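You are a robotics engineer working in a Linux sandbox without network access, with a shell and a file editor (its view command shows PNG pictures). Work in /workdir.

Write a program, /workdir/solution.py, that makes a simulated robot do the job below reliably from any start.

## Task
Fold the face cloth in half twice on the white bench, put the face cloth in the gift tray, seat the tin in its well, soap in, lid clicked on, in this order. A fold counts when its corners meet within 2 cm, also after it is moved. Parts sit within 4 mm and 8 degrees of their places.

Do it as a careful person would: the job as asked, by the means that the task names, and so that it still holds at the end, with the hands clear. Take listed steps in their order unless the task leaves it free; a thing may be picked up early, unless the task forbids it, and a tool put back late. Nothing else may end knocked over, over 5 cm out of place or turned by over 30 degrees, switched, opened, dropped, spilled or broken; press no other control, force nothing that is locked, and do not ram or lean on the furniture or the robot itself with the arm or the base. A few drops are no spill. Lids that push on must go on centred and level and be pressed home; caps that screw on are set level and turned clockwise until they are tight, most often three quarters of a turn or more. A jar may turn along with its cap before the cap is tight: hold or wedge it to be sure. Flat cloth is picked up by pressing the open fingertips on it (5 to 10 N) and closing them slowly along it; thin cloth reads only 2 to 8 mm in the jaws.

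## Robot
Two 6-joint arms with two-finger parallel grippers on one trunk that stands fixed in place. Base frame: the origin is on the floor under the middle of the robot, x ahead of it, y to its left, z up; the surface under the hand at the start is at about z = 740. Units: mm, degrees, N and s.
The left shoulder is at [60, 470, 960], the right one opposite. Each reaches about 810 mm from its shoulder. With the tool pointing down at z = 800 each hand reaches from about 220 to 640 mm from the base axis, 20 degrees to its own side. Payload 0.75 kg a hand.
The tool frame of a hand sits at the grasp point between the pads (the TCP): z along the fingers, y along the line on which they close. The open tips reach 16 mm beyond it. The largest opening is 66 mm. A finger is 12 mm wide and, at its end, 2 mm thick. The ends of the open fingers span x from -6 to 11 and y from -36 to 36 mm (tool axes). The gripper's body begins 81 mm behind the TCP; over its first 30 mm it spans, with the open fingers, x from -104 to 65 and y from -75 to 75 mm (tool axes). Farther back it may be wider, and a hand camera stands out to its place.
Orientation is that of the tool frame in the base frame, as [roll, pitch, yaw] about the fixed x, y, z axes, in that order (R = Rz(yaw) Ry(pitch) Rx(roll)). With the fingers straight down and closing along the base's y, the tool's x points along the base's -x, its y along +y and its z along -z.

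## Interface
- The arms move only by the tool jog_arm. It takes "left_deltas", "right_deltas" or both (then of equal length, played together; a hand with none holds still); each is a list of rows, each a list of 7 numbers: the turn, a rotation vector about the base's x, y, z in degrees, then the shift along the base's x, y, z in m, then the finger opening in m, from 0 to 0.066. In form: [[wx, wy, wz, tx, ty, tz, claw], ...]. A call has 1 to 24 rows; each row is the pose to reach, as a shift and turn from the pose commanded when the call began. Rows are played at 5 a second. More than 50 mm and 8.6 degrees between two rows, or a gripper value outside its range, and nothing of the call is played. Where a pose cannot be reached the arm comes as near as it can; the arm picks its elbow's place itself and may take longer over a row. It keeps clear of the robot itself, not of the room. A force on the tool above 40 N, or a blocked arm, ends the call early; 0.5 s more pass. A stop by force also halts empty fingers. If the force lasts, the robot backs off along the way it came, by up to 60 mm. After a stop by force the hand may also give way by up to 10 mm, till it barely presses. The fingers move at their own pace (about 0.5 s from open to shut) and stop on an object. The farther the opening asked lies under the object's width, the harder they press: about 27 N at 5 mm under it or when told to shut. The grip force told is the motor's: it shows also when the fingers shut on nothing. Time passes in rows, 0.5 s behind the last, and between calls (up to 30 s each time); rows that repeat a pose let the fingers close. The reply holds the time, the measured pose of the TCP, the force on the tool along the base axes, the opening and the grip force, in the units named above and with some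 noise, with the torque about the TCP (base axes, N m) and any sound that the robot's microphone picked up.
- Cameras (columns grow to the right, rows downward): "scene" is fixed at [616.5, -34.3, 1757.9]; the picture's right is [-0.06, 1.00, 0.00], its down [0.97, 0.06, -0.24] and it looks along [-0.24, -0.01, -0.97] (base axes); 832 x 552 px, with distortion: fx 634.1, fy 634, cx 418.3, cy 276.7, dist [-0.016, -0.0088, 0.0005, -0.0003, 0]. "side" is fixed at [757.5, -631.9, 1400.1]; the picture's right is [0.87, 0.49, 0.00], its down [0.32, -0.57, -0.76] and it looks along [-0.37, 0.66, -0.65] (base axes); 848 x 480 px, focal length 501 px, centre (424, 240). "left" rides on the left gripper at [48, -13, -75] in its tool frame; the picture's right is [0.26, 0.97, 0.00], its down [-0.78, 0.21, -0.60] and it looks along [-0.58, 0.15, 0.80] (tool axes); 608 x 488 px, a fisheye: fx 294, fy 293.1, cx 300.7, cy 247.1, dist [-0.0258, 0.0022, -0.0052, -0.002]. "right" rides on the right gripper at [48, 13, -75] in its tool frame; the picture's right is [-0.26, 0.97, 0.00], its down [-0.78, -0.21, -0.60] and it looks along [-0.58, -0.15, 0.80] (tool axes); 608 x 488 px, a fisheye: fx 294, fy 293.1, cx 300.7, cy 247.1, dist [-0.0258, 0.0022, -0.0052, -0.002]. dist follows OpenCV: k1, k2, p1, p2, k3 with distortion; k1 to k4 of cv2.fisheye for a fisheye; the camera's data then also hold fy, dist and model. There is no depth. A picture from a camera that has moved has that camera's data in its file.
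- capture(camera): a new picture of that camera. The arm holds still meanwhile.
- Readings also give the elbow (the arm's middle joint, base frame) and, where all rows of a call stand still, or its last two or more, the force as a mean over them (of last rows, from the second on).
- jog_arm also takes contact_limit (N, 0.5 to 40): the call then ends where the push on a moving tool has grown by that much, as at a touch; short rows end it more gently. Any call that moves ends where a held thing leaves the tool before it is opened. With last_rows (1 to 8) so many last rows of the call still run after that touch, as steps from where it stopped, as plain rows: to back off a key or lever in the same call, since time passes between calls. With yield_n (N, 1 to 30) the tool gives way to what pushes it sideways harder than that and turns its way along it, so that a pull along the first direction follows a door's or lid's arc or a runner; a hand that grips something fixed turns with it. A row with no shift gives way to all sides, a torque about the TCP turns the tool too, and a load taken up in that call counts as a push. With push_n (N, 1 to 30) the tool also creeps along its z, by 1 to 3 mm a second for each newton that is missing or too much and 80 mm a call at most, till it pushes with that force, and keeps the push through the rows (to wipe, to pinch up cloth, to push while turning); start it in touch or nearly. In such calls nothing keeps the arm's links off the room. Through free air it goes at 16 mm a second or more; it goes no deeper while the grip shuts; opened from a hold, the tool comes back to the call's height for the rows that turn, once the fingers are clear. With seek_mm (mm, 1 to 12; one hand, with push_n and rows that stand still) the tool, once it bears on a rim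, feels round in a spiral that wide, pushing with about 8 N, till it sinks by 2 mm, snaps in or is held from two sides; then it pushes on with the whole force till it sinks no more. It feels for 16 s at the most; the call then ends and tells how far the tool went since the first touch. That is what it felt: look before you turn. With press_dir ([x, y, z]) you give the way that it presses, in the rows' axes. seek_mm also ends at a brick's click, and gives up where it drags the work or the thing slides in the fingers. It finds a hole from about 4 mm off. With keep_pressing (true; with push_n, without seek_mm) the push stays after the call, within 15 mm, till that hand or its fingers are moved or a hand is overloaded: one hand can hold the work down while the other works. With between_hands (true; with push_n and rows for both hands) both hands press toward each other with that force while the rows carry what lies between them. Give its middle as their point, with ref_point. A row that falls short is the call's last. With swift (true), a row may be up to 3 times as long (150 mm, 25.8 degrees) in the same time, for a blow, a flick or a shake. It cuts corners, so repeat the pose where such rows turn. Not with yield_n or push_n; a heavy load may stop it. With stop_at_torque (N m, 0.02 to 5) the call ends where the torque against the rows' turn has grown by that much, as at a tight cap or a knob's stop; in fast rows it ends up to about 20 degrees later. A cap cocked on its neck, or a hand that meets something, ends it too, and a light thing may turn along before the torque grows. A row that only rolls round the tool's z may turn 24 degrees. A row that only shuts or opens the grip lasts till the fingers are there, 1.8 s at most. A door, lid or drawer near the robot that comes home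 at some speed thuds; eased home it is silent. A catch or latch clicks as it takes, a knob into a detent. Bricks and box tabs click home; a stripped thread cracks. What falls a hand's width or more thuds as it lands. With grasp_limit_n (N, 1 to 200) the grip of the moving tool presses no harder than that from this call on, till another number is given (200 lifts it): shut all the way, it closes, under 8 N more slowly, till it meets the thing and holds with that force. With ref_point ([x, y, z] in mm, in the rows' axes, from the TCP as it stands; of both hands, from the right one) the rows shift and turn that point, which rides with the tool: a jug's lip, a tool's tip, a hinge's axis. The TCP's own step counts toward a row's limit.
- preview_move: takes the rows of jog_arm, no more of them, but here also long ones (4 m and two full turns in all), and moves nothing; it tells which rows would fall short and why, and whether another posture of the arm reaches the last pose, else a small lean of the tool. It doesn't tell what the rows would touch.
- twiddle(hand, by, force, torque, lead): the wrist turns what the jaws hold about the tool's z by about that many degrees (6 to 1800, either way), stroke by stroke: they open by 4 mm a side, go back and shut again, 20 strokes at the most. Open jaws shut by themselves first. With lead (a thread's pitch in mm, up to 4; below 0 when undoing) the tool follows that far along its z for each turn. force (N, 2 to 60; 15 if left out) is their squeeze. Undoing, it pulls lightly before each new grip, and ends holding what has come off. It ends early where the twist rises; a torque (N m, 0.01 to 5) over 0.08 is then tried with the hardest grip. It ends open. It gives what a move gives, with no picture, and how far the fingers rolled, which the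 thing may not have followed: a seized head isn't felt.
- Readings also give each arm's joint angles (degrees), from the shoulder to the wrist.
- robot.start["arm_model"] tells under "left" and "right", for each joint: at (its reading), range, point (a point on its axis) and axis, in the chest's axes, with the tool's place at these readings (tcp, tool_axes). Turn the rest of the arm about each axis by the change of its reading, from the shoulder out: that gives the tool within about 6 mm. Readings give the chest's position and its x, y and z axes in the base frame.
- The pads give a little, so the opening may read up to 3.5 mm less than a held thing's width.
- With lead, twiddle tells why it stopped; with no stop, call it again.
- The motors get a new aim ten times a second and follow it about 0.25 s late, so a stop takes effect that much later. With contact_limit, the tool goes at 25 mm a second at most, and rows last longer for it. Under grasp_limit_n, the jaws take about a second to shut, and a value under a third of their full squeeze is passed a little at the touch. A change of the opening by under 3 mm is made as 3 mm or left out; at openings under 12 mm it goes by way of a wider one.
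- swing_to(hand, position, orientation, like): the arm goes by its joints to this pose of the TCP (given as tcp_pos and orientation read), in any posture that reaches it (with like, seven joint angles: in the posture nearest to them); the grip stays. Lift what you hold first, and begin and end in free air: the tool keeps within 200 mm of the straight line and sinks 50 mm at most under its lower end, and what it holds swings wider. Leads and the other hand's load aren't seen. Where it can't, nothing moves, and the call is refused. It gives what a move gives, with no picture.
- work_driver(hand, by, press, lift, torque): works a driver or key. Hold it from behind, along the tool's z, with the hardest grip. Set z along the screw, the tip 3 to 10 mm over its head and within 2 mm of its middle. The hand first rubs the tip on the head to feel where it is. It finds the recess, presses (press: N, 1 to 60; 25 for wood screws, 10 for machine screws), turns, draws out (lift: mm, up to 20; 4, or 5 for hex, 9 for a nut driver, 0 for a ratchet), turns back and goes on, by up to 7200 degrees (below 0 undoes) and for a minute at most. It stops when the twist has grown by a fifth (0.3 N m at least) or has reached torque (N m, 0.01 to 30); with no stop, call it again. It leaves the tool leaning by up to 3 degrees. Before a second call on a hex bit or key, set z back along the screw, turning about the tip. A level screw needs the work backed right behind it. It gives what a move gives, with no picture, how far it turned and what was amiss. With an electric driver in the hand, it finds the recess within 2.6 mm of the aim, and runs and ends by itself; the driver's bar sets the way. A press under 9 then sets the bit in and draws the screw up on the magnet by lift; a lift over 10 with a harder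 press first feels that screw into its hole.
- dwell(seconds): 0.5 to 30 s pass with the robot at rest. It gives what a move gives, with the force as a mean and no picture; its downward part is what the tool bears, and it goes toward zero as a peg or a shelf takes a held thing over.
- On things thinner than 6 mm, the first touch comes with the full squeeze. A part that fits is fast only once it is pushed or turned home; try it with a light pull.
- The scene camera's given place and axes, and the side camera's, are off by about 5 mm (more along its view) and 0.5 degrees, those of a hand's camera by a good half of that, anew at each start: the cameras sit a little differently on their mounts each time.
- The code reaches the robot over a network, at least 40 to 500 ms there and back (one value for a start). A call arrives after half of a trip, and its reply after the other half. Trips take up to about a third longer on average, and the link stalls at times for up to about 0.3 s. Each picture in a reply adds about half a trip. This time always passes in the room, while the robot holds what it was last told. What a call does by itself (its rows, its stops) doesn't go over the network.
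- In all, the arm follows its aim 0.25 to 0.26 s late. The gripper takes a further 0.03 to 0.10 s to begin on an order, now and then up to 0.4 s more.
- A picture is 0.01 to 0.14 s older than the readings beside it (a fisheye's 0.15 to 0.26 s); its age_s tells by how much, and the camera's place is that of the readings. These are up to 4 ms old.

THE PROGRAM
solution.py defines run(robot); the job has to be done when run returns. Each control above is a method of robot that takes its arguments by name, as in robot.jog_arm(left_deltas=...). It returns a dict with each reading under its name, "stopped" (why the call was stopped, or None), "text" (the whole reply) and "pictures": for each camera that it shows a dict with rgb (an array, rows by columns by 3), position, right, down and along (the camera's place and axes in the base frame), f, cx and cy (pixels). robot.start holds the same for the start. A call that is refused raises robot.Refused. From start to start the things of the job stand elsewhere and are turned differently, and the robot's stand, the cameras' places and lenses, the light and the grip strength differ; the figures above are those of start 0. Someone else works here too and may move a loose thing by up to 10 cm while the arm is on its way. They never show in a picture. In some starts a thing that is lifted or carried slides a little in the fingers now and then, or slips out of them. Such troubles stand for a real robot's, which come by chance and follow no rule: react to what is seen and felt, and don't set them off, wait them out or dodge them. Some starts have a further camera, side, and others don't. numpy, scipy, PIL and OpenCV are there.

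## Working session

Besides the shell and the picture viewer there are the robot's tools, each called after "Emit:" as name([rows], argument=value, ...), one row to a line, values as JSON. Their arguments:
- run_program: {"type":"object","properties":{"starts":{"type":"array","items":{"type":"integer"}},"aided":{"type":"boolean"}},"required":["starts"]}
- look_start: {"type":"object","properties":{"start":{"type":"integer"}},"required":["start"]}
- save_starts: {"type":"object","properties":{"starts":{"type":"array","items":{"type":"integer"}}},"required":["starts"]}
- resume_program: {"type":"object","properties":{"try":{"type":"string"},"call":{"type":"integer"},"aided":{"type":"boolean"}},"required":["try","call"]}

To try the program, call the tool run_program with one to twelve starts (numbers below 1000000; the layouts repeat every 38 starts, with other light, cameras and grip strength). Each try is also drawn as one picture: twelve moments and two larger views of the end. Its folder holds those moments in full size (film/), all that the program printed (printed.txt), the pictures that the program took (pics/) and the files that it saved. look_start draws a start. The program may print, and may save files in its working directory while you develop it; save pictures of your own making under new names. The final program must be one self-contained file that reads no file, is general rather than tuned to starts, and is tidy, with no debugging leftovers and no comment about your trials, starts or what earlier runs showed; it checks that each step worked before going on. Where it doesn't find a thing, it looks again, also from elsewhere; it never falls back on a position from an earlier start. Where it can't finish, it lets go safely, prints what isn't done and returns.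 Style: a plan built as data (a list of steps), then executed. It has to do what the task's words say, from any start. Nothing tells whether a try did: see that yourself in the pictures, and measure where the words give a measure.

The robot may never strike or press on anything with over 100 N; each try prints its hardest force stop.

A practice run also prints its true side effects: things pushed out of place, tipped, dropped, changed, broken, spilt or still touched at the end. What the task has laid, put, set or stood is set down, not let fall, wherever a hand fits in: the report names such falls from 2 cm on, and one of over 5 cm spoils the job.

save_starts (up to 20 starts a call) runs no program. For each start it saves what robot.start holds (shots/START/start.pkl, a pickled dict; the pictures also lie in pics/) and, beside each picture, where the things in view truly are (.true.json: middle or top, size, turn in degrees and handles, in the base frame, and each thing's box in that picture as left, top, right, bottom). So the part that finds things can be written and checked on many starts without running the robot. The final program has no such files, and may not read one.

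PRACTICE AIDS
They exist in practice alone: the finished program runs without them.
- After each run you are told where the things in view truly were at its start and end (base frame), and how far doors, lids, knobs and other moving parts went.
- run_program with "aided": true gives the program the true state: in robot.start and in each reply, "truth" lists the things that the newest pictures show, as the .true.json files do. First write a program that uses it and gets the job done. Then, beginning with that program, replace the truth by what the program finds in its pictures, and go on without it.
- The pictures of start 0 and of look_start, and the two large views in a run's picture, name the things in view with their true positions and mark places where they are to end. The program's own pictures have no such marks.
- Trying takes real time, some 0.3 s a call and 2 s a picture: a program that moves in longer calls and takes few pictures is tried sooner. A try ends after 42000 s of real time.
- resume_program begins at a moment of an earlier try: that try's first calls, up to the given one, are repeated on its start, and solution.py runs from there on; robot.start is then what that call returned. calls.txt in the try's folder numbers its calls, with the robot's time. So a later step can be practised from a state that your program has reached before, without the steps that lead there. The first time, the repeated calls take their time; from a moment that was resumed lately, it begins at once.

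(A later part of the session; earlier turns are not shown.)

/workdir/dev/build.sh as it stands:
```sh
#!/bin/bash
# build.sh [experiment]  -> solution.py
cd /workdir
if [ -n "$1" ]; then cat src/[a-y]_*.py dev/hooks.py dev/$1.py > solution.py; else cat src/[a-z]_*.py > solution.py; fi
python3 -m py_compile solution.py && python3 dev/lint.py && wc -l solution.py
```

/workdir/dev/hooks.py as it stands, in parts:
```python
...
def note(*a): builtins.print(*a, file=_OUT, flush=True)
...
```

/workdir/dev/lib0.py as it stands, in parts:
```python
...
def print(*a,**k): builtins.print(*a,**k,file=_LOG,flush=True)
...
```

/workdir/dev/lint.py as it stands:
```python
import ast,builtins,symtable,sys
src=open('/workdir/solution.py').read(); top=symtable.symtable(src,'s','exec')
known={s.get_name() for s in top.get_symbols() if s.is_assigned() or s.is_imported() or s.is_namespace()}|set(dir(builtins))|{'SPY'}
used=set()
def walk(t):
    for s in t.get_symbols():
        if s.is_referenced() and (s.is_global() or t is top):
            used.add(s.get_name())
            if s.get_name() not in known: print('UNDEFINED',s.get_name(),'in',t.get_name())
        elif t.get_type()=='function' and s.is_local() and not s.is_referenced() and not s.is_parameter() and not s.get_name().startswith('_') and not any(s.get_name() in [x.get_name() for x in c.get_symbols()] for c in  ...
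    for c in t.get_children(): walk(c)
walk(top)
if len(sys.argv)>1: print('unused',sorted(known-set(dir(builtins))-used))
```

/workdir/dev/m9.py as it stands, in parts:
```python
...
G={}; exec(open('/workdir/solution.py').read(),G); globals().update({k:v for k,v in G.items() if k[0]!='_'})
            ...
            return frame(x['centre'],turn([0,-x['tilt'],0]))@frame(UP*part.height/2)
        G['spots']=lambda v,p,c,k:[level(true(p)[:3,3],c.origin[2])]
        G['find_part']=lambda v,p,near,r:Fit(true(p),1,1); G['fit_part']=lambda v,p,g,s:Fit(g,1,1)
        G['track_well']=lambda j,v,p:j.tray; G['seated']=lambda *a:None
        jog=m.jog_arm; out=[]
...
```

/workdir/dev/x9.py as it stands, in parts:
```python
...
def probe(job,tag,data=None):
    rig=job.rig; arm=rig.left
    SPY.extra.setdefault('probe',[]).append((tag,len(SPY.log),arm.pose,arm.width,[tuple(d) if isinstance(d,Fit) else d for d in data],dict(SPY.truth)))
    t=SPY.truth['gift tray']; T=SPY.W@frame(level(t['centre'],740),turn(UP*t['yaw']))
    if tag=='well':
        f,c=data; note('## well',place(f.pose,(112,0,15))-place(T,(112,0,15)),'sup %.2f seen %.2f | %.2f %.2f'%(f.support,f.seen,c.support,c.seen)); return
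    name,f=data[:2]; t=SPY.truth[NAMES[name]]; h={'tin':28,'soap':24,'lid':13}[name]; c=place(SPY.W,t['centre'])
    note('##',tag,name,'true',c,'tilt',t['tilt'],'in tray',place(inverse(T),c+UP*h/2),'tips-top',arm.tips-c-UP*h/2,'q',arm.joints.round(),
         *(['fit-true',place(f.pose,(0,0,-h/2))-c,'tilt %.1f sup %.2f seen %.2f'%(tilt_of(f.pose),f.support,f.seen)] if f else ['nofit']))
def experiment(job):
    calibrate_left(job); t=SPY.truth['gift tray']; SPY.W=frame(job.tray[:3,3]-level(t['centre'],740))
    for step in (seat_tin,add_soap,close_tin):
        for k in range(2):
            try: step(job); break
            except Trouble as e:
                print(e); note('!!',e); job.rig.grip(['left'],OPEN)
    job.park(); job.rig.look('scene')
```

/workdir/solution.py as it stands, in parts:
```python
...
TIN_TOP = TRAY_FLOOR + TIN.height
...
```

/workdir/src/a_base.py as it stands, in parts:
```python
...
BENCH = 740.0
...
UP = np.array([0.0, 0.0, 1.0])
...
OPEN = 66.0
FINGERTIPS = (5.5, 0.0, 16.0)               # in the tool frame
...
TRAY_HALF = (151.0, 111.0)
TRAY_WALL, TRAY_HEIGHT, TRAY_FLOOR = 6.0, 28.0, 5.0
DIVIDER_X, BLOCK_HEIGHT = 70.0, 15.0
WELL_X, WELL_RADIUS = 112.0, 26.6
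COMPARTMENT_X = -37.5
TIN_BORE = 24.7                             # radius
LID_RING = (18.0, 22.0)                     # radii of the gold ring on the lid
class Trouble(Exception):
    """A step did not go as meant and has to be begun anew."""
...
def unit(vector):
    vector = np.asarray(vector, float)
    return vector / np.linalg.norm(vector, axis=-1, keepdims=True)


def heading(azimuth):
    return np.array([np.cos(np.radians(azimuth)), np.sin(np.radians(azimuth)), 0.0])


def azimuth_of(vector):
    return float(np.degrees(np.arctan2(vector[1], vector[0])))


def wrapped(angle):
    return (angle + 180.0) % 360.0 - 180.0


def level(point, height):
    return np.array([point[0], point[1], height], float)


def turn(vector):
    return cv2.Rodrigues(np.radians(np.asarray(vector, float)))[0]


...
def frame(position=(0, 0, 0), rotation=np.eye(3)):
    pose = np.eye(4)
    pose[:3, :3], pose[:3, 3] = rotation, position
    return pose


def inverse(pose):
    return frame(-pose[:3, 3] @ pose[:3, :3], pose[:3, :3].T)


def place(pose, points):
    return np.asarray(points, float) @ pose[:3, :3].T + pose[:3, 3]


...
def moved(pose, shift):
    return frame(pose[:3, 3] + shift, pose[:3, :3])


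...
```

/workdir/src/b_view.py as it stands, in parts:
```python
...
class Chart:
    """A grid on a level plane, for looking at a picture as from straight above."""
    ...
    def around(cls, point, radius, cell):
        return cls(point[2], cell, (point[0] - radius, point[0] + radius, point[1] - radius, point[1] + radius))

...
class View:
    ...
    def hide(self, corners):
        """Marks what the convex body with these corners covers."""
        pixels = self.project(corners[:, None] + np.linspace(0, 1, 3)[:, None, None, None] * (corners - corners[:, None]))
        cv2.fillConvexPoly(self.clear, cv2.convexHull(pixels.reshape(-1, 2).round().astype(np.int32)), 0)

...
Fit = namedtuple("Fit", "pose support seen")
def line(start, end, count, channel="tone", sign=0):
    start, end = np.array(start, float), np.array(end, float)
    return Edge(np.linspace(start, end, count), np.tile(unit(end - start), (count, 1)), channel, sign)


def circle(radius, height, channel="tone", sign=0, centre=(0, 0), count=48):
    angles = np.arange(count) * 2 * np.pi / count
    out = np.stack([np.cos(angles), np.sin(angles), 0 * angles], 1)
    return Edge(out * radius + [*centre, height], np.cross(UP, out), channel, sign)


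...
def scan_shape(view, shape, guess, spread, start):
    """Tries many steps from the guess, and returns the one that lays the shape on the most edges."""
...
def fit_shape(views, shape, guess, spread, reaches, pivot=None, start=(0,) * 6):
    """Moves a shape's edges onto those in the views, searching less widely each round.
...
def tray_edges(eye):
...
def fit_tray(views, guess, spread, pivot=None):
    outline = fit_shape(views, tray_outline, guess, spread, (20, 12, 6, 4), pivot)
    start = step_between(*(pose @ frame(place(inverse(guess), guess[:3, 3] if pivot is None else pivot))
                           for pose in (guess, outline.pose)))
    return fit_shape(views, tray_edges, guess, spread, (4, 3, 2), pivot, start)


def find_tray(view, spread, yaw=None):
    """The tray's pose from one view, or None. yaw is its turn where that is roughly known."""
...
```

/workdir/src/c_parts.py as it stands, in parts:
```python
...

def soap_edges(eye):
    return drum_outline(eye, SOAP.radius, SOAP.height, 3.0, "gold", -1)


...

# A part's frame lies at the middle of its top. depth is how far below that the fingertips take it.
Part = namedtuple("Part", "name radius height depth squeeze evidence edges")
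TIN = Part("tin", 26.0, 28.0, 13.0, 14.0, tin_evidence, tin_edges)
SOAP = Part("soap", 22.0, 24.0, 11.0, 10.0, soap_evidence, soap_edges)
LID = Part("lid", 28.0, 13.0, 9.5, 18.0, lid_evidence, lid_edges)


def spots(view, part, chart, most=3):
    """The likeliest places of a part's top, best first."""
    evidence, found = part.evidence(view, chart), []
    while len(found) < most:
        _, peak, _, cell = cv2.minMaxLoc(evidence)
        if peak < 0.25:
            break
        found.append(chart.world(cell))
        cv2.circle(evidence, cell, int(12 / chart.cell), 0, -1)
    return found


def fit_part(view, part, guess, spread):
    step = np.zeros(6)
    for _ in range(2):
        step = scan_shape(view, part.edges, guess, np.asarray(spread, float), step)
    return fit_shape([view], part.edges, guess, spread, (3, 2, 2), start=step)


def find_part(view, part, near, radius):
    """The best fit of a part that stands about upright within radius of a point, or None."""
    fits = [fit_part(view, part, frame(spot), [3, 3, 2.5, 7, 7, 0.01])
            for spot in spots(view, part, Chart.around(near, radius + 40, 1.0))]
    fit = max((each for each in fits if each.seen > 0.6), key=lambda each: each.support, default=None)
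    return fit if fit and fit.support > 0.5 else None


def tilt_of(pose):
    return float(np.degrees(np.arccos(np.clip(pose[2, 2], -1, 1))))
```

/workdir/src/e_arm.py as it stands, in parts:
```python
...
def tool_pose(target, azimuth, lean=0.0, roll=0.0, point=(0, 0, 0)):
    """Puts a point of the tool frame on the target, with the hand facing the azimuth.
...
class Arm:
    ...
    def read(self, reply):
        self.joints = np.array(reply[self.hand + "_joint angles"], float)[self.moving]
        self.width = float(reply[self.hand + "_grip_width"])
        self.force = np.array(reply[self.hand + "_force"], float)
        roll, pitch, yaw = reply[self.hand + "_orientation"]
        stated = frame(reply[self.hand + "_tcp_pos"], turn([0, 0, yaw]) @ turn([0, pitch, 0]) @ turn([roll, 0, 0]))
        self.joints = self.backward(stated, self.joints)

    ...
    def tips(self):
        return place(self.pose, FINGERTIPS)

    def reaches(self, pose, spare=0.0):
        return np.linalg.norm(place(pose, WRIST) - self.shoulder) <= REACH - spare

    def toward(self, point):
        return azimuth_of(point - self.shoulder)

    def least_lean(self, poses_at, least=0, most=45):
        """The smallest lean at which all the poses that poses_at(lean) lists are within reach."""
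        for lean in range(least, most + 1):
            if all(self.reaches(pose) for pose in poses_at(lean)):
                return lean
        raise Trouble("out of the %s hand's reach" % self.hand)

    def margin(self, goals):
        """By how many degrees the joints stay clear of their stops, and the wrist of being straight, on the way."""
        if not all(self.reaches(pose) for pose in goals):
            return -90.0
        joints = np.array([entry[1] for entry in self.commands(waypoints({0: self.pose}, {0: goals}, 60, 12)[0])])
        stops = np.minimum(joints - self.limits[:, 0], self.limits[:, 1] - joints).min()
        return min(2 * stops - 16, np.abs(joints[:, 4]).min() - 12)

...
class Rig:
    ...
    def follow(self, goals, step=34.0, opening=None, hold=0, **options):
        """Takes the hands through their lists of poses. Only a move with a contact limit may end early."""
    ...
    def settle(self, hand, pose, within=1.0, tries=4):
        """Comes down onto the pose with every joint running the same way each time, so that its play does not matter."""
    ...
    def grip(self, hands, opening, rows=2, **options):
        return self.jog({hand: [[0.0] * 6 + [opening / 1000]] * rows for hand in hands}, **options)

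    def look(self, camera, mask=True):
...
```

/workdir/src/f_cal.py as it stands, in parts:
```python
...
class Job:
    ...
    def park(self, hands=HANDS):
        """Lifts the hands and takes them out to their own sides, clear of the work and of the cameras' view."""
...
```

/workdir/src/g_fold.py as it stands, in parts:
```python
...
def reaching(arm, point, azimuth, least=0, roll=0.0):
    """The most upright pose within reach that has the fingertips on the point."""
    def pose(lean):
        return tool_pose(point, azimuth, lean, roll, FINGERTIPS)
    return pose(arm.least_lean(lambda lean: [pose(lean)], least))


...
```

View /workdir/dev/img/a.png

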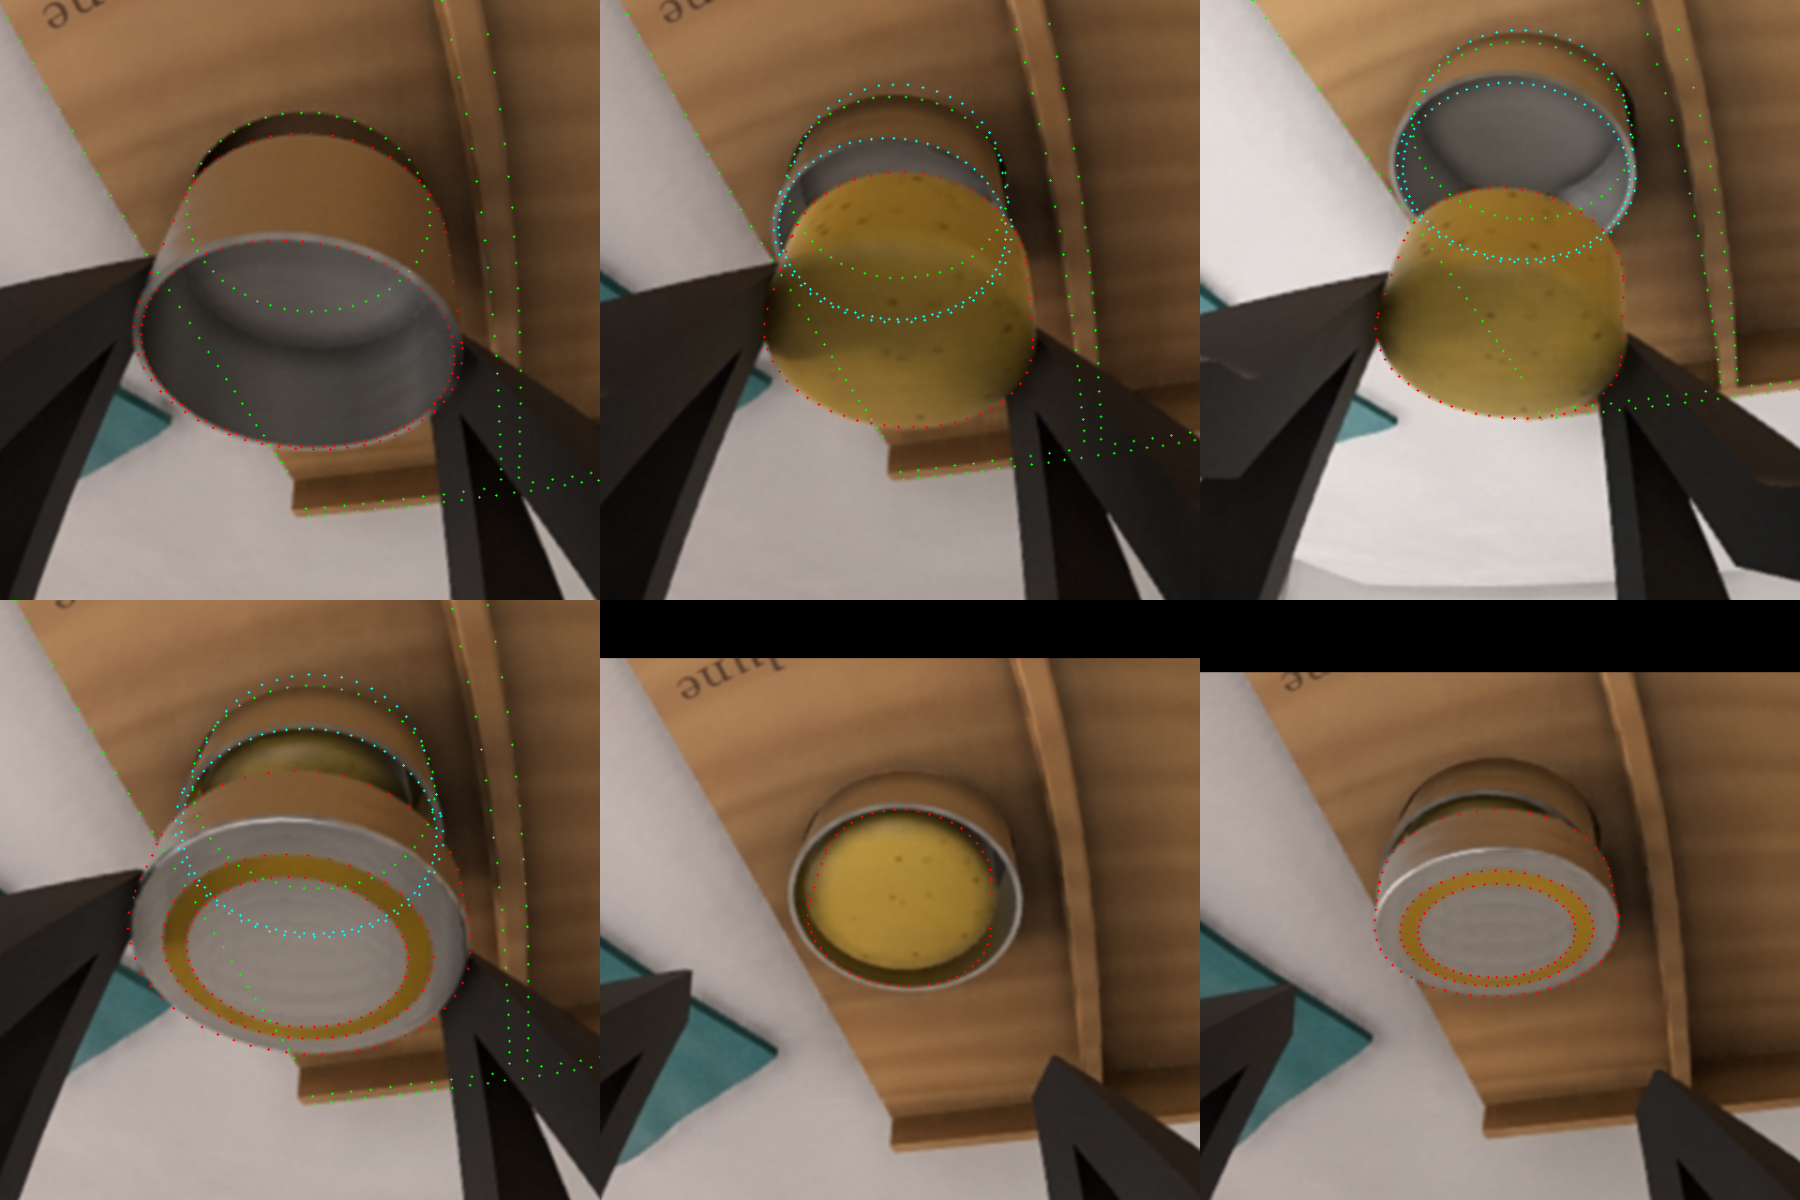

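```bash
cd /workdir; python3 - <<'E'
p='/workdir/src/c_parts.py'; s=open(p).read()
s=s.replace('''def soap_edges(eye):''','''def rim_edges(_eye):
    """The tin in its well mirrors the wood, so only its rim shows."""
    return [circle(TIN_BORE, 0, "shade", 1, count=90), circle(TIN.radius, 0, "brown", 1, count=90)]


def well_edges(_eye):
    return [circle(WELL_RADIUS, 0, count=90)]


def soap_edges(eye):''')
s=s.replace('''# A part's frame lies at the middle of its top. depth is how far below that the fingertips take it.
Part = namedtuple("Part", "name radius height depth squeeze evidence edges")
TIN = Part("tin", 26.0, 28.0, 13.0, 14.0, tin_evidence, tin_edges)
SOAP = Part("soap", 22.0, 24.0, 11.0, 10.0, soap_evidence, soap_edges)
LID = Part("lid", 28.0, 13.0, 9.5, 18.0, lid_evidence, lid_edges)
''','''# A part's frame lies at the middle of its top. The fingertips take it at depth below that, and tilt is what is
# allowed for in pictures. It goes into or onto a mouth that lies this high above the bench and has these edges.
Part = namedtuple("Part", "name radius height depth squeeze tilt evidence edges mouth mouth_edges")
TIN = Part("tin", 26.0, 28.0, 12.0, 14.0, 7.0, tin_evidence, tin_edges, BLOCK_HEIGHT, well_edges)
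SOAP = Part("soap", 22.0, 24.0, 9.0, 12.0, 0.01, soap_evidence, soap_edges, TIN_TOP, rim_edges)
LID = Part("lid", 28.0, 13.0, 9.5, 18.0, 7.0, lid_evidence, lid_edges, TIN_TOP, rim_edges)
''')
s=s.replace('''def fit_part(view, part, guess, spread):
    step = np.zeros(6)
    for _ in range(2):
        step = scan_shape(view, part.edges, guess, np.asarray(spread, float), step)''','''def fit_part(view, part, guess, doubt=1.0):
    step, spread = np.zeros(6), doubt * np.array([3, 3, 2.5, part.tilt, part.tilt, 0.01])
    for _ in range(2):
        step = scan_shape(view, part.edges, guess, spread, step)''')
s=s.replace('''    fits = [fit_part(view, part, frame(spot), [3, 3, 2.5, 7, 7, 0.01])
            for spot in spots(view, part, Chart.around(near, radius + 40, 1.0))]''','''    fits = [fit_part(view, part, frame(spot)) for spot in spots(view, part, Chart.around(near, radius + 40, 1.0))]''')
s=s.replace("cv2.circle(evidence, cell, int(12 / chart.cell), 0, -1)","cv2.circle(evidence, cell, int(apart / chart.cell), 0, -1)").replace("def spots(view, part, chart, most=3):","def spots(view, part, chart, most=3, apart=12):")
open(p,'w').write(s)
p='/workdir/src/a_base.py'; s=open(p).read()
s=s.replace('''TIN_BORE = 24.7                             # radius''','''TIN_TOP = 33.0                              # above the bench, when seated
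TIN_BORE = 24.7                             # radius''')
open(p,'w').write(s)
E
cat > src/h_pack.py <<'E'


# ---------------------------------------------------------------- packing the tin

CARRY_HEIGHT = 46.0   # of a part's foot above the bench


def righting(pose):
    """The least turn that stands the pose's z axis upright."""
    return turn(unit(np.cross(pose[:3, 2], UP) + 1e-12) * tilt_of(pose))


def lean_of(pose):
    return 180 - tilt_of(pose)


def facing(pose):
    return azimuth_of(pose[:3, 1]) - 90


def hull_of(part, pose):
    ring = circle(part.radius + 1.5, 1.0, count=12).points
    return place(pose, np.vstack([ring, ring - UP * (part.height + 2)]))


def well_point(job, height):
    return level(place(job.tray, (WELL_X, 0, 0)), BENCH + height)


def well_azimuth(job):
    """The way the left hand faces at the well."""
    square = azimuth_of(job.tray[:3, 0]) + 90
    return square + np.clip(wrapped(job.rig.left.toward(well_point(job, 0)) - square), -45, 45)


def grasp_pose(part, pose, azimuth, lean):
    return frame(pose[:3, 3], righting(pose).T) @ tool_pose(-UP * part.depth, azimuth, lean, point=FINGERTIPS)


def holding(held, top, azimuth):
    """The tool pose that has the held part upright with its top at this point."""
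    rotation = righting(held)
    rotation = turn(UP * (azimuth - facing(rotation))) @ rotation
    return frame(top - rotation @ held[:3, 3], rotation)


def best_azimuth(job, part, pose, lean, obstacles):
    """The way to face a part that suits the arm's joints and leaves the fingers room."""
    arm = job.rig.left

    def merit(swing):
        grasp = grasp_pose(part, pose, arm.toward(pose[:3, 3]) + swing, lean)
        fingers = place(grasp, [(5, side * 37, z) for side in (-1, 1) for z in (16, 0)])
        room = np.linalg.norm(obstacles[:, None, :2] - fingers[:, :2], axis=2).min()
        return min(arm.margin([moved(grasp, UP * 90), grasp]), 18) + 2 * min(room, 14) - abs(swing) / 15

    return arm.toward(pose[:3, 3]) + max(range(-100, 101, 20), key=merit)


def update_tray(job, scene):
    fit = find_tray(scene, [15, 15, 0.5, 0.1, 0.1, 5], azimuth_of(job.tray[:3, 0]))
    if fit:
        job.tray = frame(level(fit.pose[:3, 3], BENCH), turn(UP * azimuth_of(fit.pose[:3, 0])))


def spot_part(job, part):
    """Finds a part from afar and makes sure of it from above. Returns its pose and the hand's azimuth and lean for it."""
    rig, arm = job.rig, job.rig.left
    job.park()
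    scene = rig.look("scene")
    update_tray(job, scene)
    lean = 3 + arm.least_lean(lambda lean: [tool_pose(well_point(job, height), well_azimuth(job), lean, point=FINGERTIPS)
                                            for height in (15, 90)], 15)
    places = {each.name: spots(scene, each, Chart(BENCH + each.height + 3, 2.0), 4, 40) for each in (TIN, SOAP, LID)}
    note("spots", places[part.name])
    walls = place(job.tray, np.vstack([edge.points for edge in tray_edges(UP)[5:]]))
    for spot in places[part.name]:
        others = [circle(26, 0).points + found[0] for found in places.values() if found and np.linalg.norm(found[0] - spot) > 40]
        azimuth = best_azimuth(job, part, frame(spot), lean, np.vstack([walls] + others))
        above = moved(grasp_pose(part, frame(spot), azimuth, lean), UP * 85)
        if arm.margin([above]) < -20:
            continue
        rig.follow({"left": [above]}, step=44, opening=OPEN, hold=2)
        fit = find_part(rig.look("left"), part, spot, 60)
        probe(job, "spot", (part.name, fit))
        if fit:
            return fit.pose, azimuth, lean
    raise Trouble("the %s was not found" % part.name)


def fetch(job, part):
    """Picks a part up with the lean that the hand needs at the well. Returns its pose in the tool frame."""
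    rig, arm = job.rig, job.rig.left
    pose, azimuth, lean = spot_part(job, part)
    for _ in range(3):
        rig.settle("left", moved(grasp_pose(part, pose, azimuth, lean), pose[:3, 2] * (part.depth + 9)), within=1.5, tries=3)
        fit = fit_part(rig.look("left"), part, pose, 0.7)
        probe(job, "hover", (part.name, fit))
        if fit.support < 0.5:
            raise Trouble("the %s has moved" % part.name)
        pose, before = fit.pose, pose
        if np.linalg.norm(pose[:3, 3] - before[:3, 3]) < 2.5:
            break
    rig.follow({"left": [grasp_pose(part, pose, azimuth, lean)]}, step=6, hold=1)
    rig.grip(["left"], 0, grasp_limit_n=part.squeeze)
    probe(job, "gripped", (part.name, Fit(pose, 1, 1)))
    if not holds(arm, part):
        rig.grip(["left"], OPEN)
        raise Trouble("the %s was missed" % part.name)
    return inverse(arm.pose) @ pose


def holds(arm, part):
    return abs(arm.width + 1 - 2 * part.radius) < 5


def in_hand(job, view, part, held):
    """Where the part now sits in the fingers. The view is masked where the part covers it."""
    arm = job.rig.left
    for doubt in (0.6, 1.8):
        fit = fit_part(view, part, arm.pose @ held, doubt)
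        probe(job, "held", (part.name, fit))
        if fit.support > 0.6 and holds(arm, part):
            view.hide(hull_of(part, fit.pose))
            return inverse(arm.pose) @ fit.pose
    raise Trouble("the %s has slipped" % part.name)


def sight_mouth(job, view, part):
    """The middle of the mouth that the part goes to, from a close view, or None if the tray is not where it was."""
    tray = fit_tray([view], job.tray, [4, 4, 1.5, 0.5, 0.5, 1.5], well_point(job, BLOCK_HEIGHT))
    mouth = fit_shape([view], part.mouth_edges, tray.pose @ frame((WELL_X, 0, part.mouth)), [0.7, 0.7, 0.3, 0.01, 0.01, 0.01], (5, 3, 2))
    probe(job, "well", (tray, mouth))
    if tray.support < 0.6 or mouth.support < 0.5:
        return None
    job.tray = frame(level(tray.pose[:3, 3], BENCH), turn(UP * azimuth_of(tray.pose[:3, 0])))
    return mouth.pose[:3, 3]


def bring_to_well(job, part, held):
    """Carries the part round the cloth and centres it just above the mouth. Returns the hold and the mouth's middle."""
    rig, arm = job.rig, job.rig.left
    height = BENCH + CARRY_HEIGHT + part.height
    rig.follow({"left": [holding(held, level(place(arm.pose, held[:3, 3]), height), facing(arm.pose))]}, step=14)
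    for attempt in range(3):
        beside = holding(held, level(place(job.tray, (WELL_X - 20, -TRAY_HALF[1] - 40, 0)), height), well_azimuth(job))
        if attempt:
            rig.follow({"left": [beside]}, step=26, hold=1)
            update_tray(job, rig.look("scene"))
        above = holding(held, well_point(job, max(part.mouth + 24, CARRY_HEIGHT) + part.height), well_azimuth(job))
        if not arm.reaches(above, -6):
            raise Trouble("the well is out of reach with this hold")
        rig.follow({"left": [beside, above]}, step=26, hold=2)
        view = rig.look("left")
        held = in_hand(job, view, part, held)
        mouth = sight_mouth(job, view, part)
        for _ in range(3):
            if mouth is None:
                break
            rig.settle("left", holding(held, mouth + UP * (part.height + 5), well_azimuth(job)), within=0.9)
            view = rig.look("left")
            held = in_hand(job, view, part, held)
            tray = fit_shape([view], tray_edges, job.tray, [2, 2, 1.5, 0.5, 0.5, 0.5], (8, 5, 3, 2), mouth)
            foot = arm.pose @ held @ frame(-UP * part.height)
            note("miss", foot[:3, 3] - mouth, tilt_of(foot), "tray", tray.support, place(tray.pose, (WELL_X, 0, part.mouth)) - mouth)
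            if tray.support < 0.55 or np.linalg.norm(place(tray.pose, (WELL_X, 0, part.mouth)) - mouth) > 3.5:
                rig.follow({"left": [above]}, step=14)
                break
            if np.hypot(*(foot[:2, 3] - mouth[:2])) < 1.3 and tilt_of(foot) < 2.5:
                return held, mouth
    raise Trouble("the %s could not be centred" % part.name)


def lower(job, held, part, point):
    """Takes the held part's foot straight down to a point, and returns by how much it stays above that."""
    rig, arm = job.rig, job.rig.left
    rig.follow({"left": [holding(held, point + UP * part.height, facing(arm.pose))]}, step=3, hold=2)
    return place(arm.pose @ held, -UP * part.height)[2] - point[2]


def let_go(job, part):
    rig, arm = job.rig, job.rig.left
    rig.grip(["left"], min(2 * part.radius + 7, OPEN), 3)
    probe(job, "opened", (part.name, None))
    rig.follow({"left": [moved(arm.pose, UP * 22)]}, step=7)


def view_well(job):
    arm = job.rig.left
    job.rig.follow({"left": [reaching(arm, well_point(job, 80), well_azimuth(job), 20)]}, opening=OPEN, hold=2)
    return job.rig.look("left")


def seated(job, part):
    view = view_well(job)
    fit = find_part(view, part, well_point(job, 33), 20) if part is not SOAP else None
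    if fit:
        view.hide(hull_of(part, fit.pose))
    tray = fit_tray([view], job.tray, [4, 4, 1.5, 0.5, 0.5, 1.5], well_point(job, BLOCK_HEIGHT))
    probe(job, "seated", (part.name, fit, tray))
    if fit:
        pose = inverse(tray.pose) @ fit.pose
        print(part.name, np.round(pose[:3, 3] - (WELL_X, 0, 33), 1), round(tilt_of(pose), 1), end=" ")
        return fit.pose


def press(job, force, rows, opening=0.0):
    """Pushes down with the left hand. Its wrist gives outward under load, so the push is aimed inward."""
    arm = job.rig.left
    slant = np.radians(75 - np.linalg.norm((arm.tips - arm.shoulder)[:2]) / 15)
    direction = -UP * np.cos(slant) - heading(arm.toward(arm.tips)) * np.sin(slant)
    return job.rig.grip(["left"], opening, rows, push_n=float(max(force * np.cos(slant), 1)), press_dir=direction.tolist())


def seat_tin(job):
    rig, arm = job.rig, job.rig.left
    held, mouth = bring_to_well(job, TIN, fetch(job, TIN))
    short = lower(job, held, TIN, mouth - UP * (BLOCK_HEIGHT - TRAY_FLOOR + 1))
    probe(job, "lowered", ("tin", Fit(arm.pose @ held, 1, 1)))
    print("short %.1f" % short, end=" ")
    if short > 3.5:
        note(rig.grip(["left"], 0, 6, push_n=8, press_dir=[0, 0, -1], seek_mm=4)["stopped"])
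        probe(job, "pushed", ("tin", Fit(arm.pose @ held, 1, 1)))
    let_go(job, TIN)
    seated(job, TIN)


def add_soap(job):
    arm = job.rig.left
    held, mouth = bring_to_well(job, SOAP, fetch(job, SOAP))
    short = lower(job, held, SOAP, mouth - UP * (arm.tips[2] - place(arm.pose @ held, -UP * SOAP.height)[2] - 3.5))
    print("short %.1f" % short, end=" ")
    probe(job, "lowered", ("soap", Fit(arm.pose @ held, 1, 1)))
    let_go(job, SOAP)
    seated(job, SOAP)


def close_tin(job):
    rig, arm = job.rig, job.rig.left
    held, mouth = bring_to_well(job, LID, fetch(job, LID))
    short = lower(job, held, LID, mouth - UP * 6)
    print("short %.1f" % short, end=" ")
    in_hand(job, rig.look("left"), LID, held)
    let_go(job, LID)
    lid = seated(job, LID)
    for force in (16, 28):
        touch = reaching(arm, lid[:3, 3] + UP * 5, well_azimuth(job), 12)
        rig.grip(["left"], 0)
        rig.settle("left", touch, within=1.5)
        rig.follow({"left": [moved(touch, -UP * 6)]}, step=2)
        reply = press(job, force, 14)
        note([line for line in reply["text"].split("\n") if not line.startswith(("left", "right", "chest"))], [k for k in reply if not k.startswith(("left", "right", "chest"))])
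        probe(job, "pressed", ("lid", None))
        press(job, 1, 8)
        rig.follow({"left": [moved(arm.pose, UP * 25)]}, step=7)
        lid = seated(job, LID)
E
python3 - <<'E'
p='/workdir/dev/x9.py'; s=open(p).read()
s=s.replace("""'sup %.2f seen %.2f | %.2f %.2f'%(f.support,f.seen,c.support,c.seen))""","""'sup %.2f seen %.2f | %.2f %.2f'%(f.support,f.seen,c.support,c.seen),c.pose[:3,3]-place(f.pose,(112,0,15)))""")
s=s.replace("print(e); note('!!',e); job.rig.grip(['left'],OPEN)","print(e); note('!!',e); job.rig.grip(['left'],min(OPEN,job.rig.left.width+6))")
open(p,'w').write(s)
p='/workdir/dev/m9.py'; s=open(p).read()
s=s.replace("lambda v,p,c,k:[","lambda v,p,c,k,a:[").replace("G['track_well']=lambda j,v,p:j.tray; G['seated']=lambda *a:None","G['sight_mouth']=lambda j,v,p:well_point(j,p.mouth); G['seated']=lambda j,p:(view_well(j),frame(well_point(j,35)))[1]; G['fit_shape']=lambda v,s,g,*a:Fit(g,1,1); G['update_tray']=G['print']=lambda *a,**k:None")
open(p,'w').write(s)
E
dev/build.sh x9; python3 dev/m9.py 0 9 20 14 8 37 30
```

```text
1384 solution.py
0 ['tin az-110 l17 q4 31 q5 35', 'soap az-100 l17 q4 29 q5 35', 'lid az-112 l17 q4 21 q5 24'] t117 57 3s 0 
9 ['tin az73 l25 q4 -73 q5 24', 'soap az-112 l17 q4 32 q5 35', 'lid az7 l27 q4 -56 q5 31'] t112 57 3s 0 
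20 ['tin az-89 l33 q4 96 q5 28', 'soap az-100 l31 q4 54 q5 37', 'lid az-109 l31 q4 49 q5 40'] t120 58 3s 7 [(5, 'left', 0, 5, -1, 28, [314.0, 329.0, 785.0])]
14 ['tin az-63 l30 q4 85 q5 24', 'soap az-84 l22 q4 40 q5 34', 'lid az-98 l23 q4 39 q5 34'] t117 58 3s 0 
8 ['tin az-98 l26 q4 88 q5 18', 'soap az-103 l24 q4 43 q5 35', 'lid az-114 l25 q4 40 q5 38'] t119 58 2s 0 
37 ['tin az-100 l26 q4 49 q5 34', 'soap az-105 l26 q4 42 q5 39', 'lid az-98 l27 q4 32 q5 24'] t118 58 2s 0 
30 ['tin az68 l17 q4 -37 q5 29', 'soap az-104 l17 q4 34 q5 33', 'lid az-125 l17 q4 34 q5 33'] t115 56 2s 0 
```

```bash
cd /workdir; python3 - <<'E'
p='/workdir/src/h_pack.py'; s=open(p).read()
s=s.replace('''        azimuth = best_azimuth(job, part, frame(spot), lean, np.vstack([walls] + others))
        above = moved(grasp_pose(part, frame(spot), azimuth, lean), UP * 85)
''','''        obstacles = np.vstack([walls] + others)
        above = moved(grasp_pose(part, frame(spot), best_azimuth(job, part, frame(spot), lean, obstacles), lean), UP * 85)
''')
s=s.replace("return fit.pose, azimuth, lean","return fit.pose, best_azimuth(job, part, fit.pose, lean, obstacles), lean")
s=s.replace('''    pose, azimuth, lean = spot_part(job, part)
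''','''    pose, azimuth, lean = spot_part(job, part)
    rig.follow({"left": [moved(grasp_pose(part, pose, azimuth, lean), UP * 65)]})
''')
open(p,'w').write(s)
E
dev/build.sh x9; python3 dev/m9.py 9 20 14 8 21
```

```text
1385 solution.py
9 ['tin az-5 l31 q4 5 q5 -26', 'soap az-112 l17 q4 32 q5 35', 'lid az7 l27 q4 -56 q5 31'] t114 59 3s 13 [(3, 'left', 0, 2, -14, 13, [283.0, 446.0, 845.0])]
20 ['tin az-130 l24 q4 42 q5 37', 'soap az-100 l31 q4 54 q5 37', 'lid az-109 l31 q4 49 q5 40'] t124 61 3s 0 
14 ['tin az-84 l27 q4 60 q5 29', 'soap az-84 l22 q4 40 q5 34', 'lid az-98 l23 q4 39 q5 34'] t119 61 3s 0 
8 ['tin az-139 l17 q4 35 q5 31', 'soap az-103 l24 q4 43 q5 35', 'lid az-114 l25 q4 40 q5 38'] t123 61 3s 0 
21 ['tin az-110 l18 q4 47 q5 23', 'soap az-81 l17 q4 36 q5 28', 'lid az-139 l12 q4 25 q5 29'] t119 60 3s 0 
```

Emit:
run_program(starts=[0,9,20,37,8,14], aided=true)

```text
start 0: the program ran to its end; ended at 192 s after 101 calls; force stops 0; side effects: none; picture: runs/021_start0/film.png
truly, at the start (base frame, mm): face cloth middle [528.0, -172.0, 743.0], its own corners [[333.0, -66.0, 743.0], [420.0, -355.0, 743.0], [712.0, -274.0, 743.0], [626.0, 15.0, 743.0]], 100% lying open; white bench top [680.0, 190.0, 740.0], turned -90.0 degrees; gift tray top [572.0, 247.0, 745.0], turned -95.0 degrees; gift tray middle [569.0, 210.0, 754.0], turned -95.0 degrees; soap tin middle [330.0, 313.0, 760.0], turned -129.0 degrees; round soap middle [366.0, 205.0, 758.0], turned 90.0 degrees; soap tin lid middle [318.0, 130.0, 752.0], turned -172.0 degrees; tin board middle [366.0, 205.0, 743.0], turned -90.0 degrees; folded yellow t-shirt middle [504.0, 556.0, 775.0], turned -89.0 degrees
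truly, at the end (base frame, mm): face cloth middle [528.0, -172.0, 743.0], its own corners [[333.0, -66.0, 743.0], [420.0, -355.0, 743.0], [712.0, -274.0, 743.0], [626.0, 15.0, 743.0]], 100% lying open; white bench top [680.0, 190.0, 740.0], turned -90.0 degrees; gift tray top [570.0, 249.0, 745.0], turned -95.0 degrees; gift tray middle [567.0, 212.0, 754.0], turned -95.0 degrees; soap tin middle [555.0, 101.0, 759.0], turned -53.0 degrees; round soap middle [554.0, 101.0, 760.0], turned 154.0 degrees; soap tin lid middle [555.0, 101.0, 770.0], turned -74.0 degrees; folded yellow t-shirt middle [504.0, 556.0, 775.0], turned -89.0 degrees; folded yellow t-shirt middle [521.0, 561.0, 755.0], turned -91.0 degrees; shirt board middle [510.0, 560.0, 743.0], turned -90.0 degrees; tin board middle [366.0, 205.0, 743.0], turned -90.0 degrees
short 1.3 tin [-0.4 -0.6  0.1] 0.5 short 2.1 short 0.1 lid [-0.   0.   4.6] 0.5 lid [0.1 0.1 4.5] 0.3 lid [-0.6 -0.7  3.3] 0.3

start 9: the program ran to its end; ended at 109 s after 60 calls; force stops 0; side effects: none; picture: runs/021_start9/film.png
truly, at the start (base frame, mm): face cloth middle [456.0, -69.0, 743.0], its own corners [[299.0, 87.0, 743.0], [300.0, -215.0, 743.0], [604.0, -219.0, 743.0], [602.0, 83.0, 743.0]], 100% lying open; white bench top [630.0, 290.0, 740.0], turned -90.0 degrees; gift tray top [520.0, 356.0, 745.0], turned -91.0 degrees; gift tray middle [519.0, 318.0, 754.0], turned -91.0 degrees; soap tin middle [289.0, 445.0, 759.0], turned -29.0 degrees; round soap middle [316.0, 305.0, 758.0], turned 90.0 degrees; soap tin lid middle [274.0, 185.0, 751.0], turned -123.0 degrees; tin board middle [316.0, 305.0, 743.0], turned -90.0 degrees; folded yellow t-shirt middle [453.0, 656.0, 775.0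], turned -89.0 degrees; folded yellow t-shirt middle [470.0, 661.0, 755.0], turned -91.0 degrees; shirt board middle [460.0, 660.0, 743.0], turned -90.0 degrees
truly, at the end (base frame, mm): face cloth middle [456.0, -69.0, 743.0], its own corners [[299.0, 87.0, 743.0], [300.0, -215.0, 743.0], [604.0, -219.0, 743.0], [602.0, 83.0, 743.0]], 100% lying open; white bench top [630.0, 290.0, 740.0], turned -90.0 degrees; gift tray top [520.0, 356.0, 745.0], turned -91.0 degrees; gift tray middle [519.0, 319.0, 754.0], turned -91.0 degrees; soap tin middle [516.0, 207.0, 759.0], turned -17.0 degrees; round soap middle [515.0, 207.0, 760.0], turned 174.0 degrees; soap tin lid middle [274.0, 185.0, 751.0], turned -123.0 degrees; folded yellow t-shirt middle [453.0, 656.0, 775.0], turned -89.0 degrees; tin board middle [316.0, 305.0, 743.0], turned -90.0 degrees; folded yellow t-shirt middle [470.0, 661.0, 755.0], turned -91.0 degrees; shirt board middle [460.0, 660.0, 743.0], turned -90.0 degrees
short 1.0 tin [-0.3  0.2  0. ] 0.8 short 0.7 the lid was not found
the lid was not found

start 20: the program ran to its end; ended at 194 s after 106 calls; force stops 0; side effects: none; picture: runs/021_start20/film.png
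truly, at the start (base frame, mm): face cloth middle [559.0, -143.0, 743.0], its own corners [[406.0, 17.0, 743.0], [400.0, -285.0, 743.0], [703.0, -296.0, 743.0], [709.0, 6.0, 743.0]], 100% lying open; white bench top [680.0, 190.0, 740.0], turned -90.0 degrees; gift tray top [574.0, 229.0, 745.0], turned -74.0 degrees; gift tray middle [584.0, 192.0, 754.0], turned -74.0 degrees; soap tin middle [312.0, 326.0, 759.0], turned -169.0 degrees; round soap middle [355.0, 216.0, 758.0], turned 87.0 degrees; soap tin lid middle [351.0, 126.0, 752.0], turned 87.0 degrees; tin board middle [355.0, 216.0, 743.0], turned -93.0 degrees; folded yellow t-shirt middle [503.0, 556.0, 775.0], turned -89.0 degrees; folded yellow t-shirt middle [520.0, 561.0, 755.0], turned -91.0 degrees; shirt board middle [510.0, 560.0, 743.0], turned -90.0 degrees
truly, at the end (base frame, mm): face cloth middle [559.0, -143.0, 743.0], its own corners [[406.0, 17.0, 743.0], [400.0, -285.0, 743.0], [703.0, -296.0, 743.0], [709.0, 6.0, 743.0]], 100% lying open; white bench top [680.0, 190.0, 740.0], turned -90.0 degrees; gift tray top [572.0, 230.0, 745.0], turned -75.0 degrees; gift tray middle [582.0, 194.0, 754.0], turned -75.0 degrees; soap tin middle [611.0, 87.0, 759.0], turned -73.0 degrees; round soap middle [612.0, 87.0, 760.0], turned 154.0 degrees; soap tin lid middle [611.0, 87.0, 770.0], turned 177.0 degrees; folded yellow t-shirt middle [503.0, 556.0, 775.0], turned -89.0 degrees; folded yellow t-shirt middle [520.0, 561.0, 755.0], turned -91.0 degrees; shirt board middle [510.0, 560.0, 743.0], turned -90.0 degrees; tin board middle [355.0, 216.0, 743.0], turned -93.0 degrees
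short 0.6 tin [-0.   0.5 -0.6] 0.6 short 1.0 short 6.2 lid [9.6 3.3 8.6] 20.2 lid [-1.4  0.5  4.5] 0.3 lid [-0.9  0.1  3. ] 0.3

start 37: the program ran to its end; ended at 227 s after 103 calls; force stops 0; side effects: none; picture: runs/021_start37/film.png
truly, at the start (base frame, mm): face cloth middle [532.0, -252.0, 743.0], its own corners [[369.0, -102.0, 743.0], [382.0, -403.0, 743.0], [686.0, -396.0, 743.0], [672.0, -95.0, 743.0]], 100% lying open; white bench top [680.0, 140.0, 740.0], turned -90.0 degrees; gift tray top [575.0, 181.0, 745.0], turned -97.0 degrees; gift tray middle [571.0, 144.0, 754.0], turned -97.0 degrees; soap tin middle [346.0, 227.0, 760.0], turned 19.0 degrees; round soap middle [366.0, 155.0, 758.0], turned 90.0 degrees; soap tin lid middle [333.0, 16.0, 750.0], turned 111.0 degrees; tin board middle [366.0, 155.0, 743.0], turned -90.0 degrees
truly, at the end (base frame, mm): face cloth middle [532.0, -252.0, 743.0], its own corners [[369.0, -102.0, 743.0], [382.0, -403.0, 743.0], [686.0, -396.0, 743.0], [672.0, -95.0, 743.0]], 100% lying open; white bench top [680.0, 140.0, 740.0], turned -90.0 degrees; gift tray top [574.0, 183.0, 745.0], turned -97.0 degrees; gift tray middle [570.0, 146.0, 754.0], turned -97.0 degrees; soap tin middle [555.0, 35.0, 759.0], turned 83.0 degrees; round soap middle [555.0, 35.0, 760.0], turned 155.0 degrees; soap tin lid middle [555.0, 35.0, 770.0], turned 168.0 degrees; folded yellow t-shirt middle [504.0, 506.0, 775.0], turned -89.0 degrees; folded yellow t-shirt middle [521.0, 511.0, 755.0], turned -91.0 degrees; shirt board middle [510.0, 510.0, 743.0], turned -90.0 degrees; tin board middle [366.0, 155.0, 743.0], turned -90.0 degrees
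short 0.6 tin [ 1.2  0.6 -0.4] 0.7 short 3.2 short 0.4 lid [-0.1  1.   4.2] 0.2 lid [-1.1 -0.3  3.3] 0.4 lid [-0.9 -0.5  3.2] 0.4

start 8: the program ran to its end; ended at 176 s after 94 calls; force stops 0; side effects: none; picture: runs/021_start8/film.png
truly, at the start (base frame, mm): face cloth middle [515.0, -216.0, 743.0], its own corners [[352.0, -65.0, 743.0], [365.0, -367.0, 743.0], [668.0, -361.0, 743.0], [656.0, -59.0, 743.0]], 100% lying open; white bench top [680.0, 190.0, 740.0], turned -90.0 degrees; gift tray top [564.0, 229.0, 745.0], turned -83.0 degrees; gift tray middle [569.0, 191.0, 754.0], turned -83.0 degrees; soap tin middle [286.0, 289.0, 756.0], turned -81.0 degrees; round soap middle [351.0, 195.0, 758.0], turned 90.0 degrees; soap tin lid middle [317.0, 109.0, 752.0], turned -119.0 degrees; tin board middle [351.0, 195.0, 743.0], turned -90.0 degrees
truly, at the end (base frame, mm): face cloth middle [515.0, -216.0, 743.0], its own corners [[352.0, -65.0, 743.0], [365.0, -367.0, 743.0], [668.0, -361.0, 743.0], [656.0, -59.0, 743.0]], 100% lying open; white bench top [680.0, 190.0, 740.0], turned -90.0 degrees; gift tray top [563.0, 229.0, 745.0], turned -83.0 degrees; gift tray middle [568.0, 192.0, 754.0], turned -83.0 degrees; soap tin middle [580.0, 82.0, 759.0], turned 23.0 degrees; round soap middle [578.0, 82.0, 760.0], turned 160.0 degrees; soap tin lid middle [580.0, 82.0, 770.0], turned -37.0 degrees; folded yellow t-shirt middle [504.0, 556.0, 775.0], turned -89.0 degrees; folded yellow t-shirt middle [521.0, 561.0, 755.0], turned -91.0 degrees; shirt board middle [510.0, 560.0, 743.0], turned -90.0 degrees; tin board middle [351.0, 195.0, 743.0], turned -90.0 degrees
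short 0.7 tin [ 0.8  1.2 -0.3] 0.9 short -0.4 short -0.3 lid [-0.7 -0.4  4.5] 0.6 lid [-0.4 -0.7  4.4] 0.4 lid [-0.7 -0.1  3.2] 0.4

start 14: the program ran to its end; ended at 227 s after 115 calls; force stops 0; side effects: none; picture: runs/021_start14/film.png
truly, at the start (base frame, mm): face cloth middle [570.0, -78.0, 743.0], its own corners [[424.0, 89.0, 743.0], [404.0, -212.0, 743.0], [707.0, -238.0, 743.0], [727.0, 63.0, 743.0]], 100% lying open; white bench top [730.0, 290.0, 740.0], turned -90.0 degrees; gift tray top [619.0, 330.0, 745.0], turned -83.0 degrees; gift tray middle [623.0, 292.0, 754.0], turned -83.0 degrees; soap tin middle [375.0, 446.0, 759.0], turned -20.0 degrees; round soap middle [416.0, 305.0, 758.0], turned 90.0 degrees; soap tin lid middle [383.0, 217.0, 752.0], turned -54.0 degrees; tin board middle [416.0, 305.0, 743.0], turned -90.0 degrees; folded yellow t-shirt middle [554.0, 656.0, 775.0], turned -89.0 degrees; folded yellow t-shirt middle [571.0, 661.0, 755.0], turned -91.0 degrees; shirt board middle [560.0, 660.0, 743.0], turned -90.0 degrees
truly, at the end (base frame, mm): face cloth middle [570.0, -78.0, 743.0], its own corners [[424.0, 89.0, 743.0], [404.0, -212.0, 743.0], [707.0, -238.0, 743.0], [727.0, 63.0, 743.0]], 100% lying open; white bench top [730.0, 290.0, 740.0], turned -90.0 degrees; gift tray top [618.0, 330.0, 745.0], turned -83.0 degrees; gift tray middle [623.0, 293.0, 754.0], turned -83.0 degrees; soap tin middle [634.0, 182.0, 759.0], turned 4.0 degrees; round soap middle [633.0, 182.0, 760.0], turned 148.0 degrees; soap tin lid middle [634.0, 182.0, 770.0], turned 23.0 degrees; tin board middle [416.0, 305.0, 743.0], turned -90.0 degrees; folded yellow t-shirt middle [554.0, 656.0, 775.0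], turned -89.0 degrees; folded yellow t-shirt middle [571.0, 661.0, 755.0], turned -91.0 degrees; shirt board middle [560.0, 660.0, 743.0], turned -90.0 degrees
short 2.2 tin [ 0.5  1.5 -0. ] 0.7 the soap has moved
short 0.2 short 1.0 lid [1.  0.4 4.4] 0.2 lid [ 0.2 -0.6  3.3] 0.4 lid [-0.7 -1.2  3.4] 0.2
```

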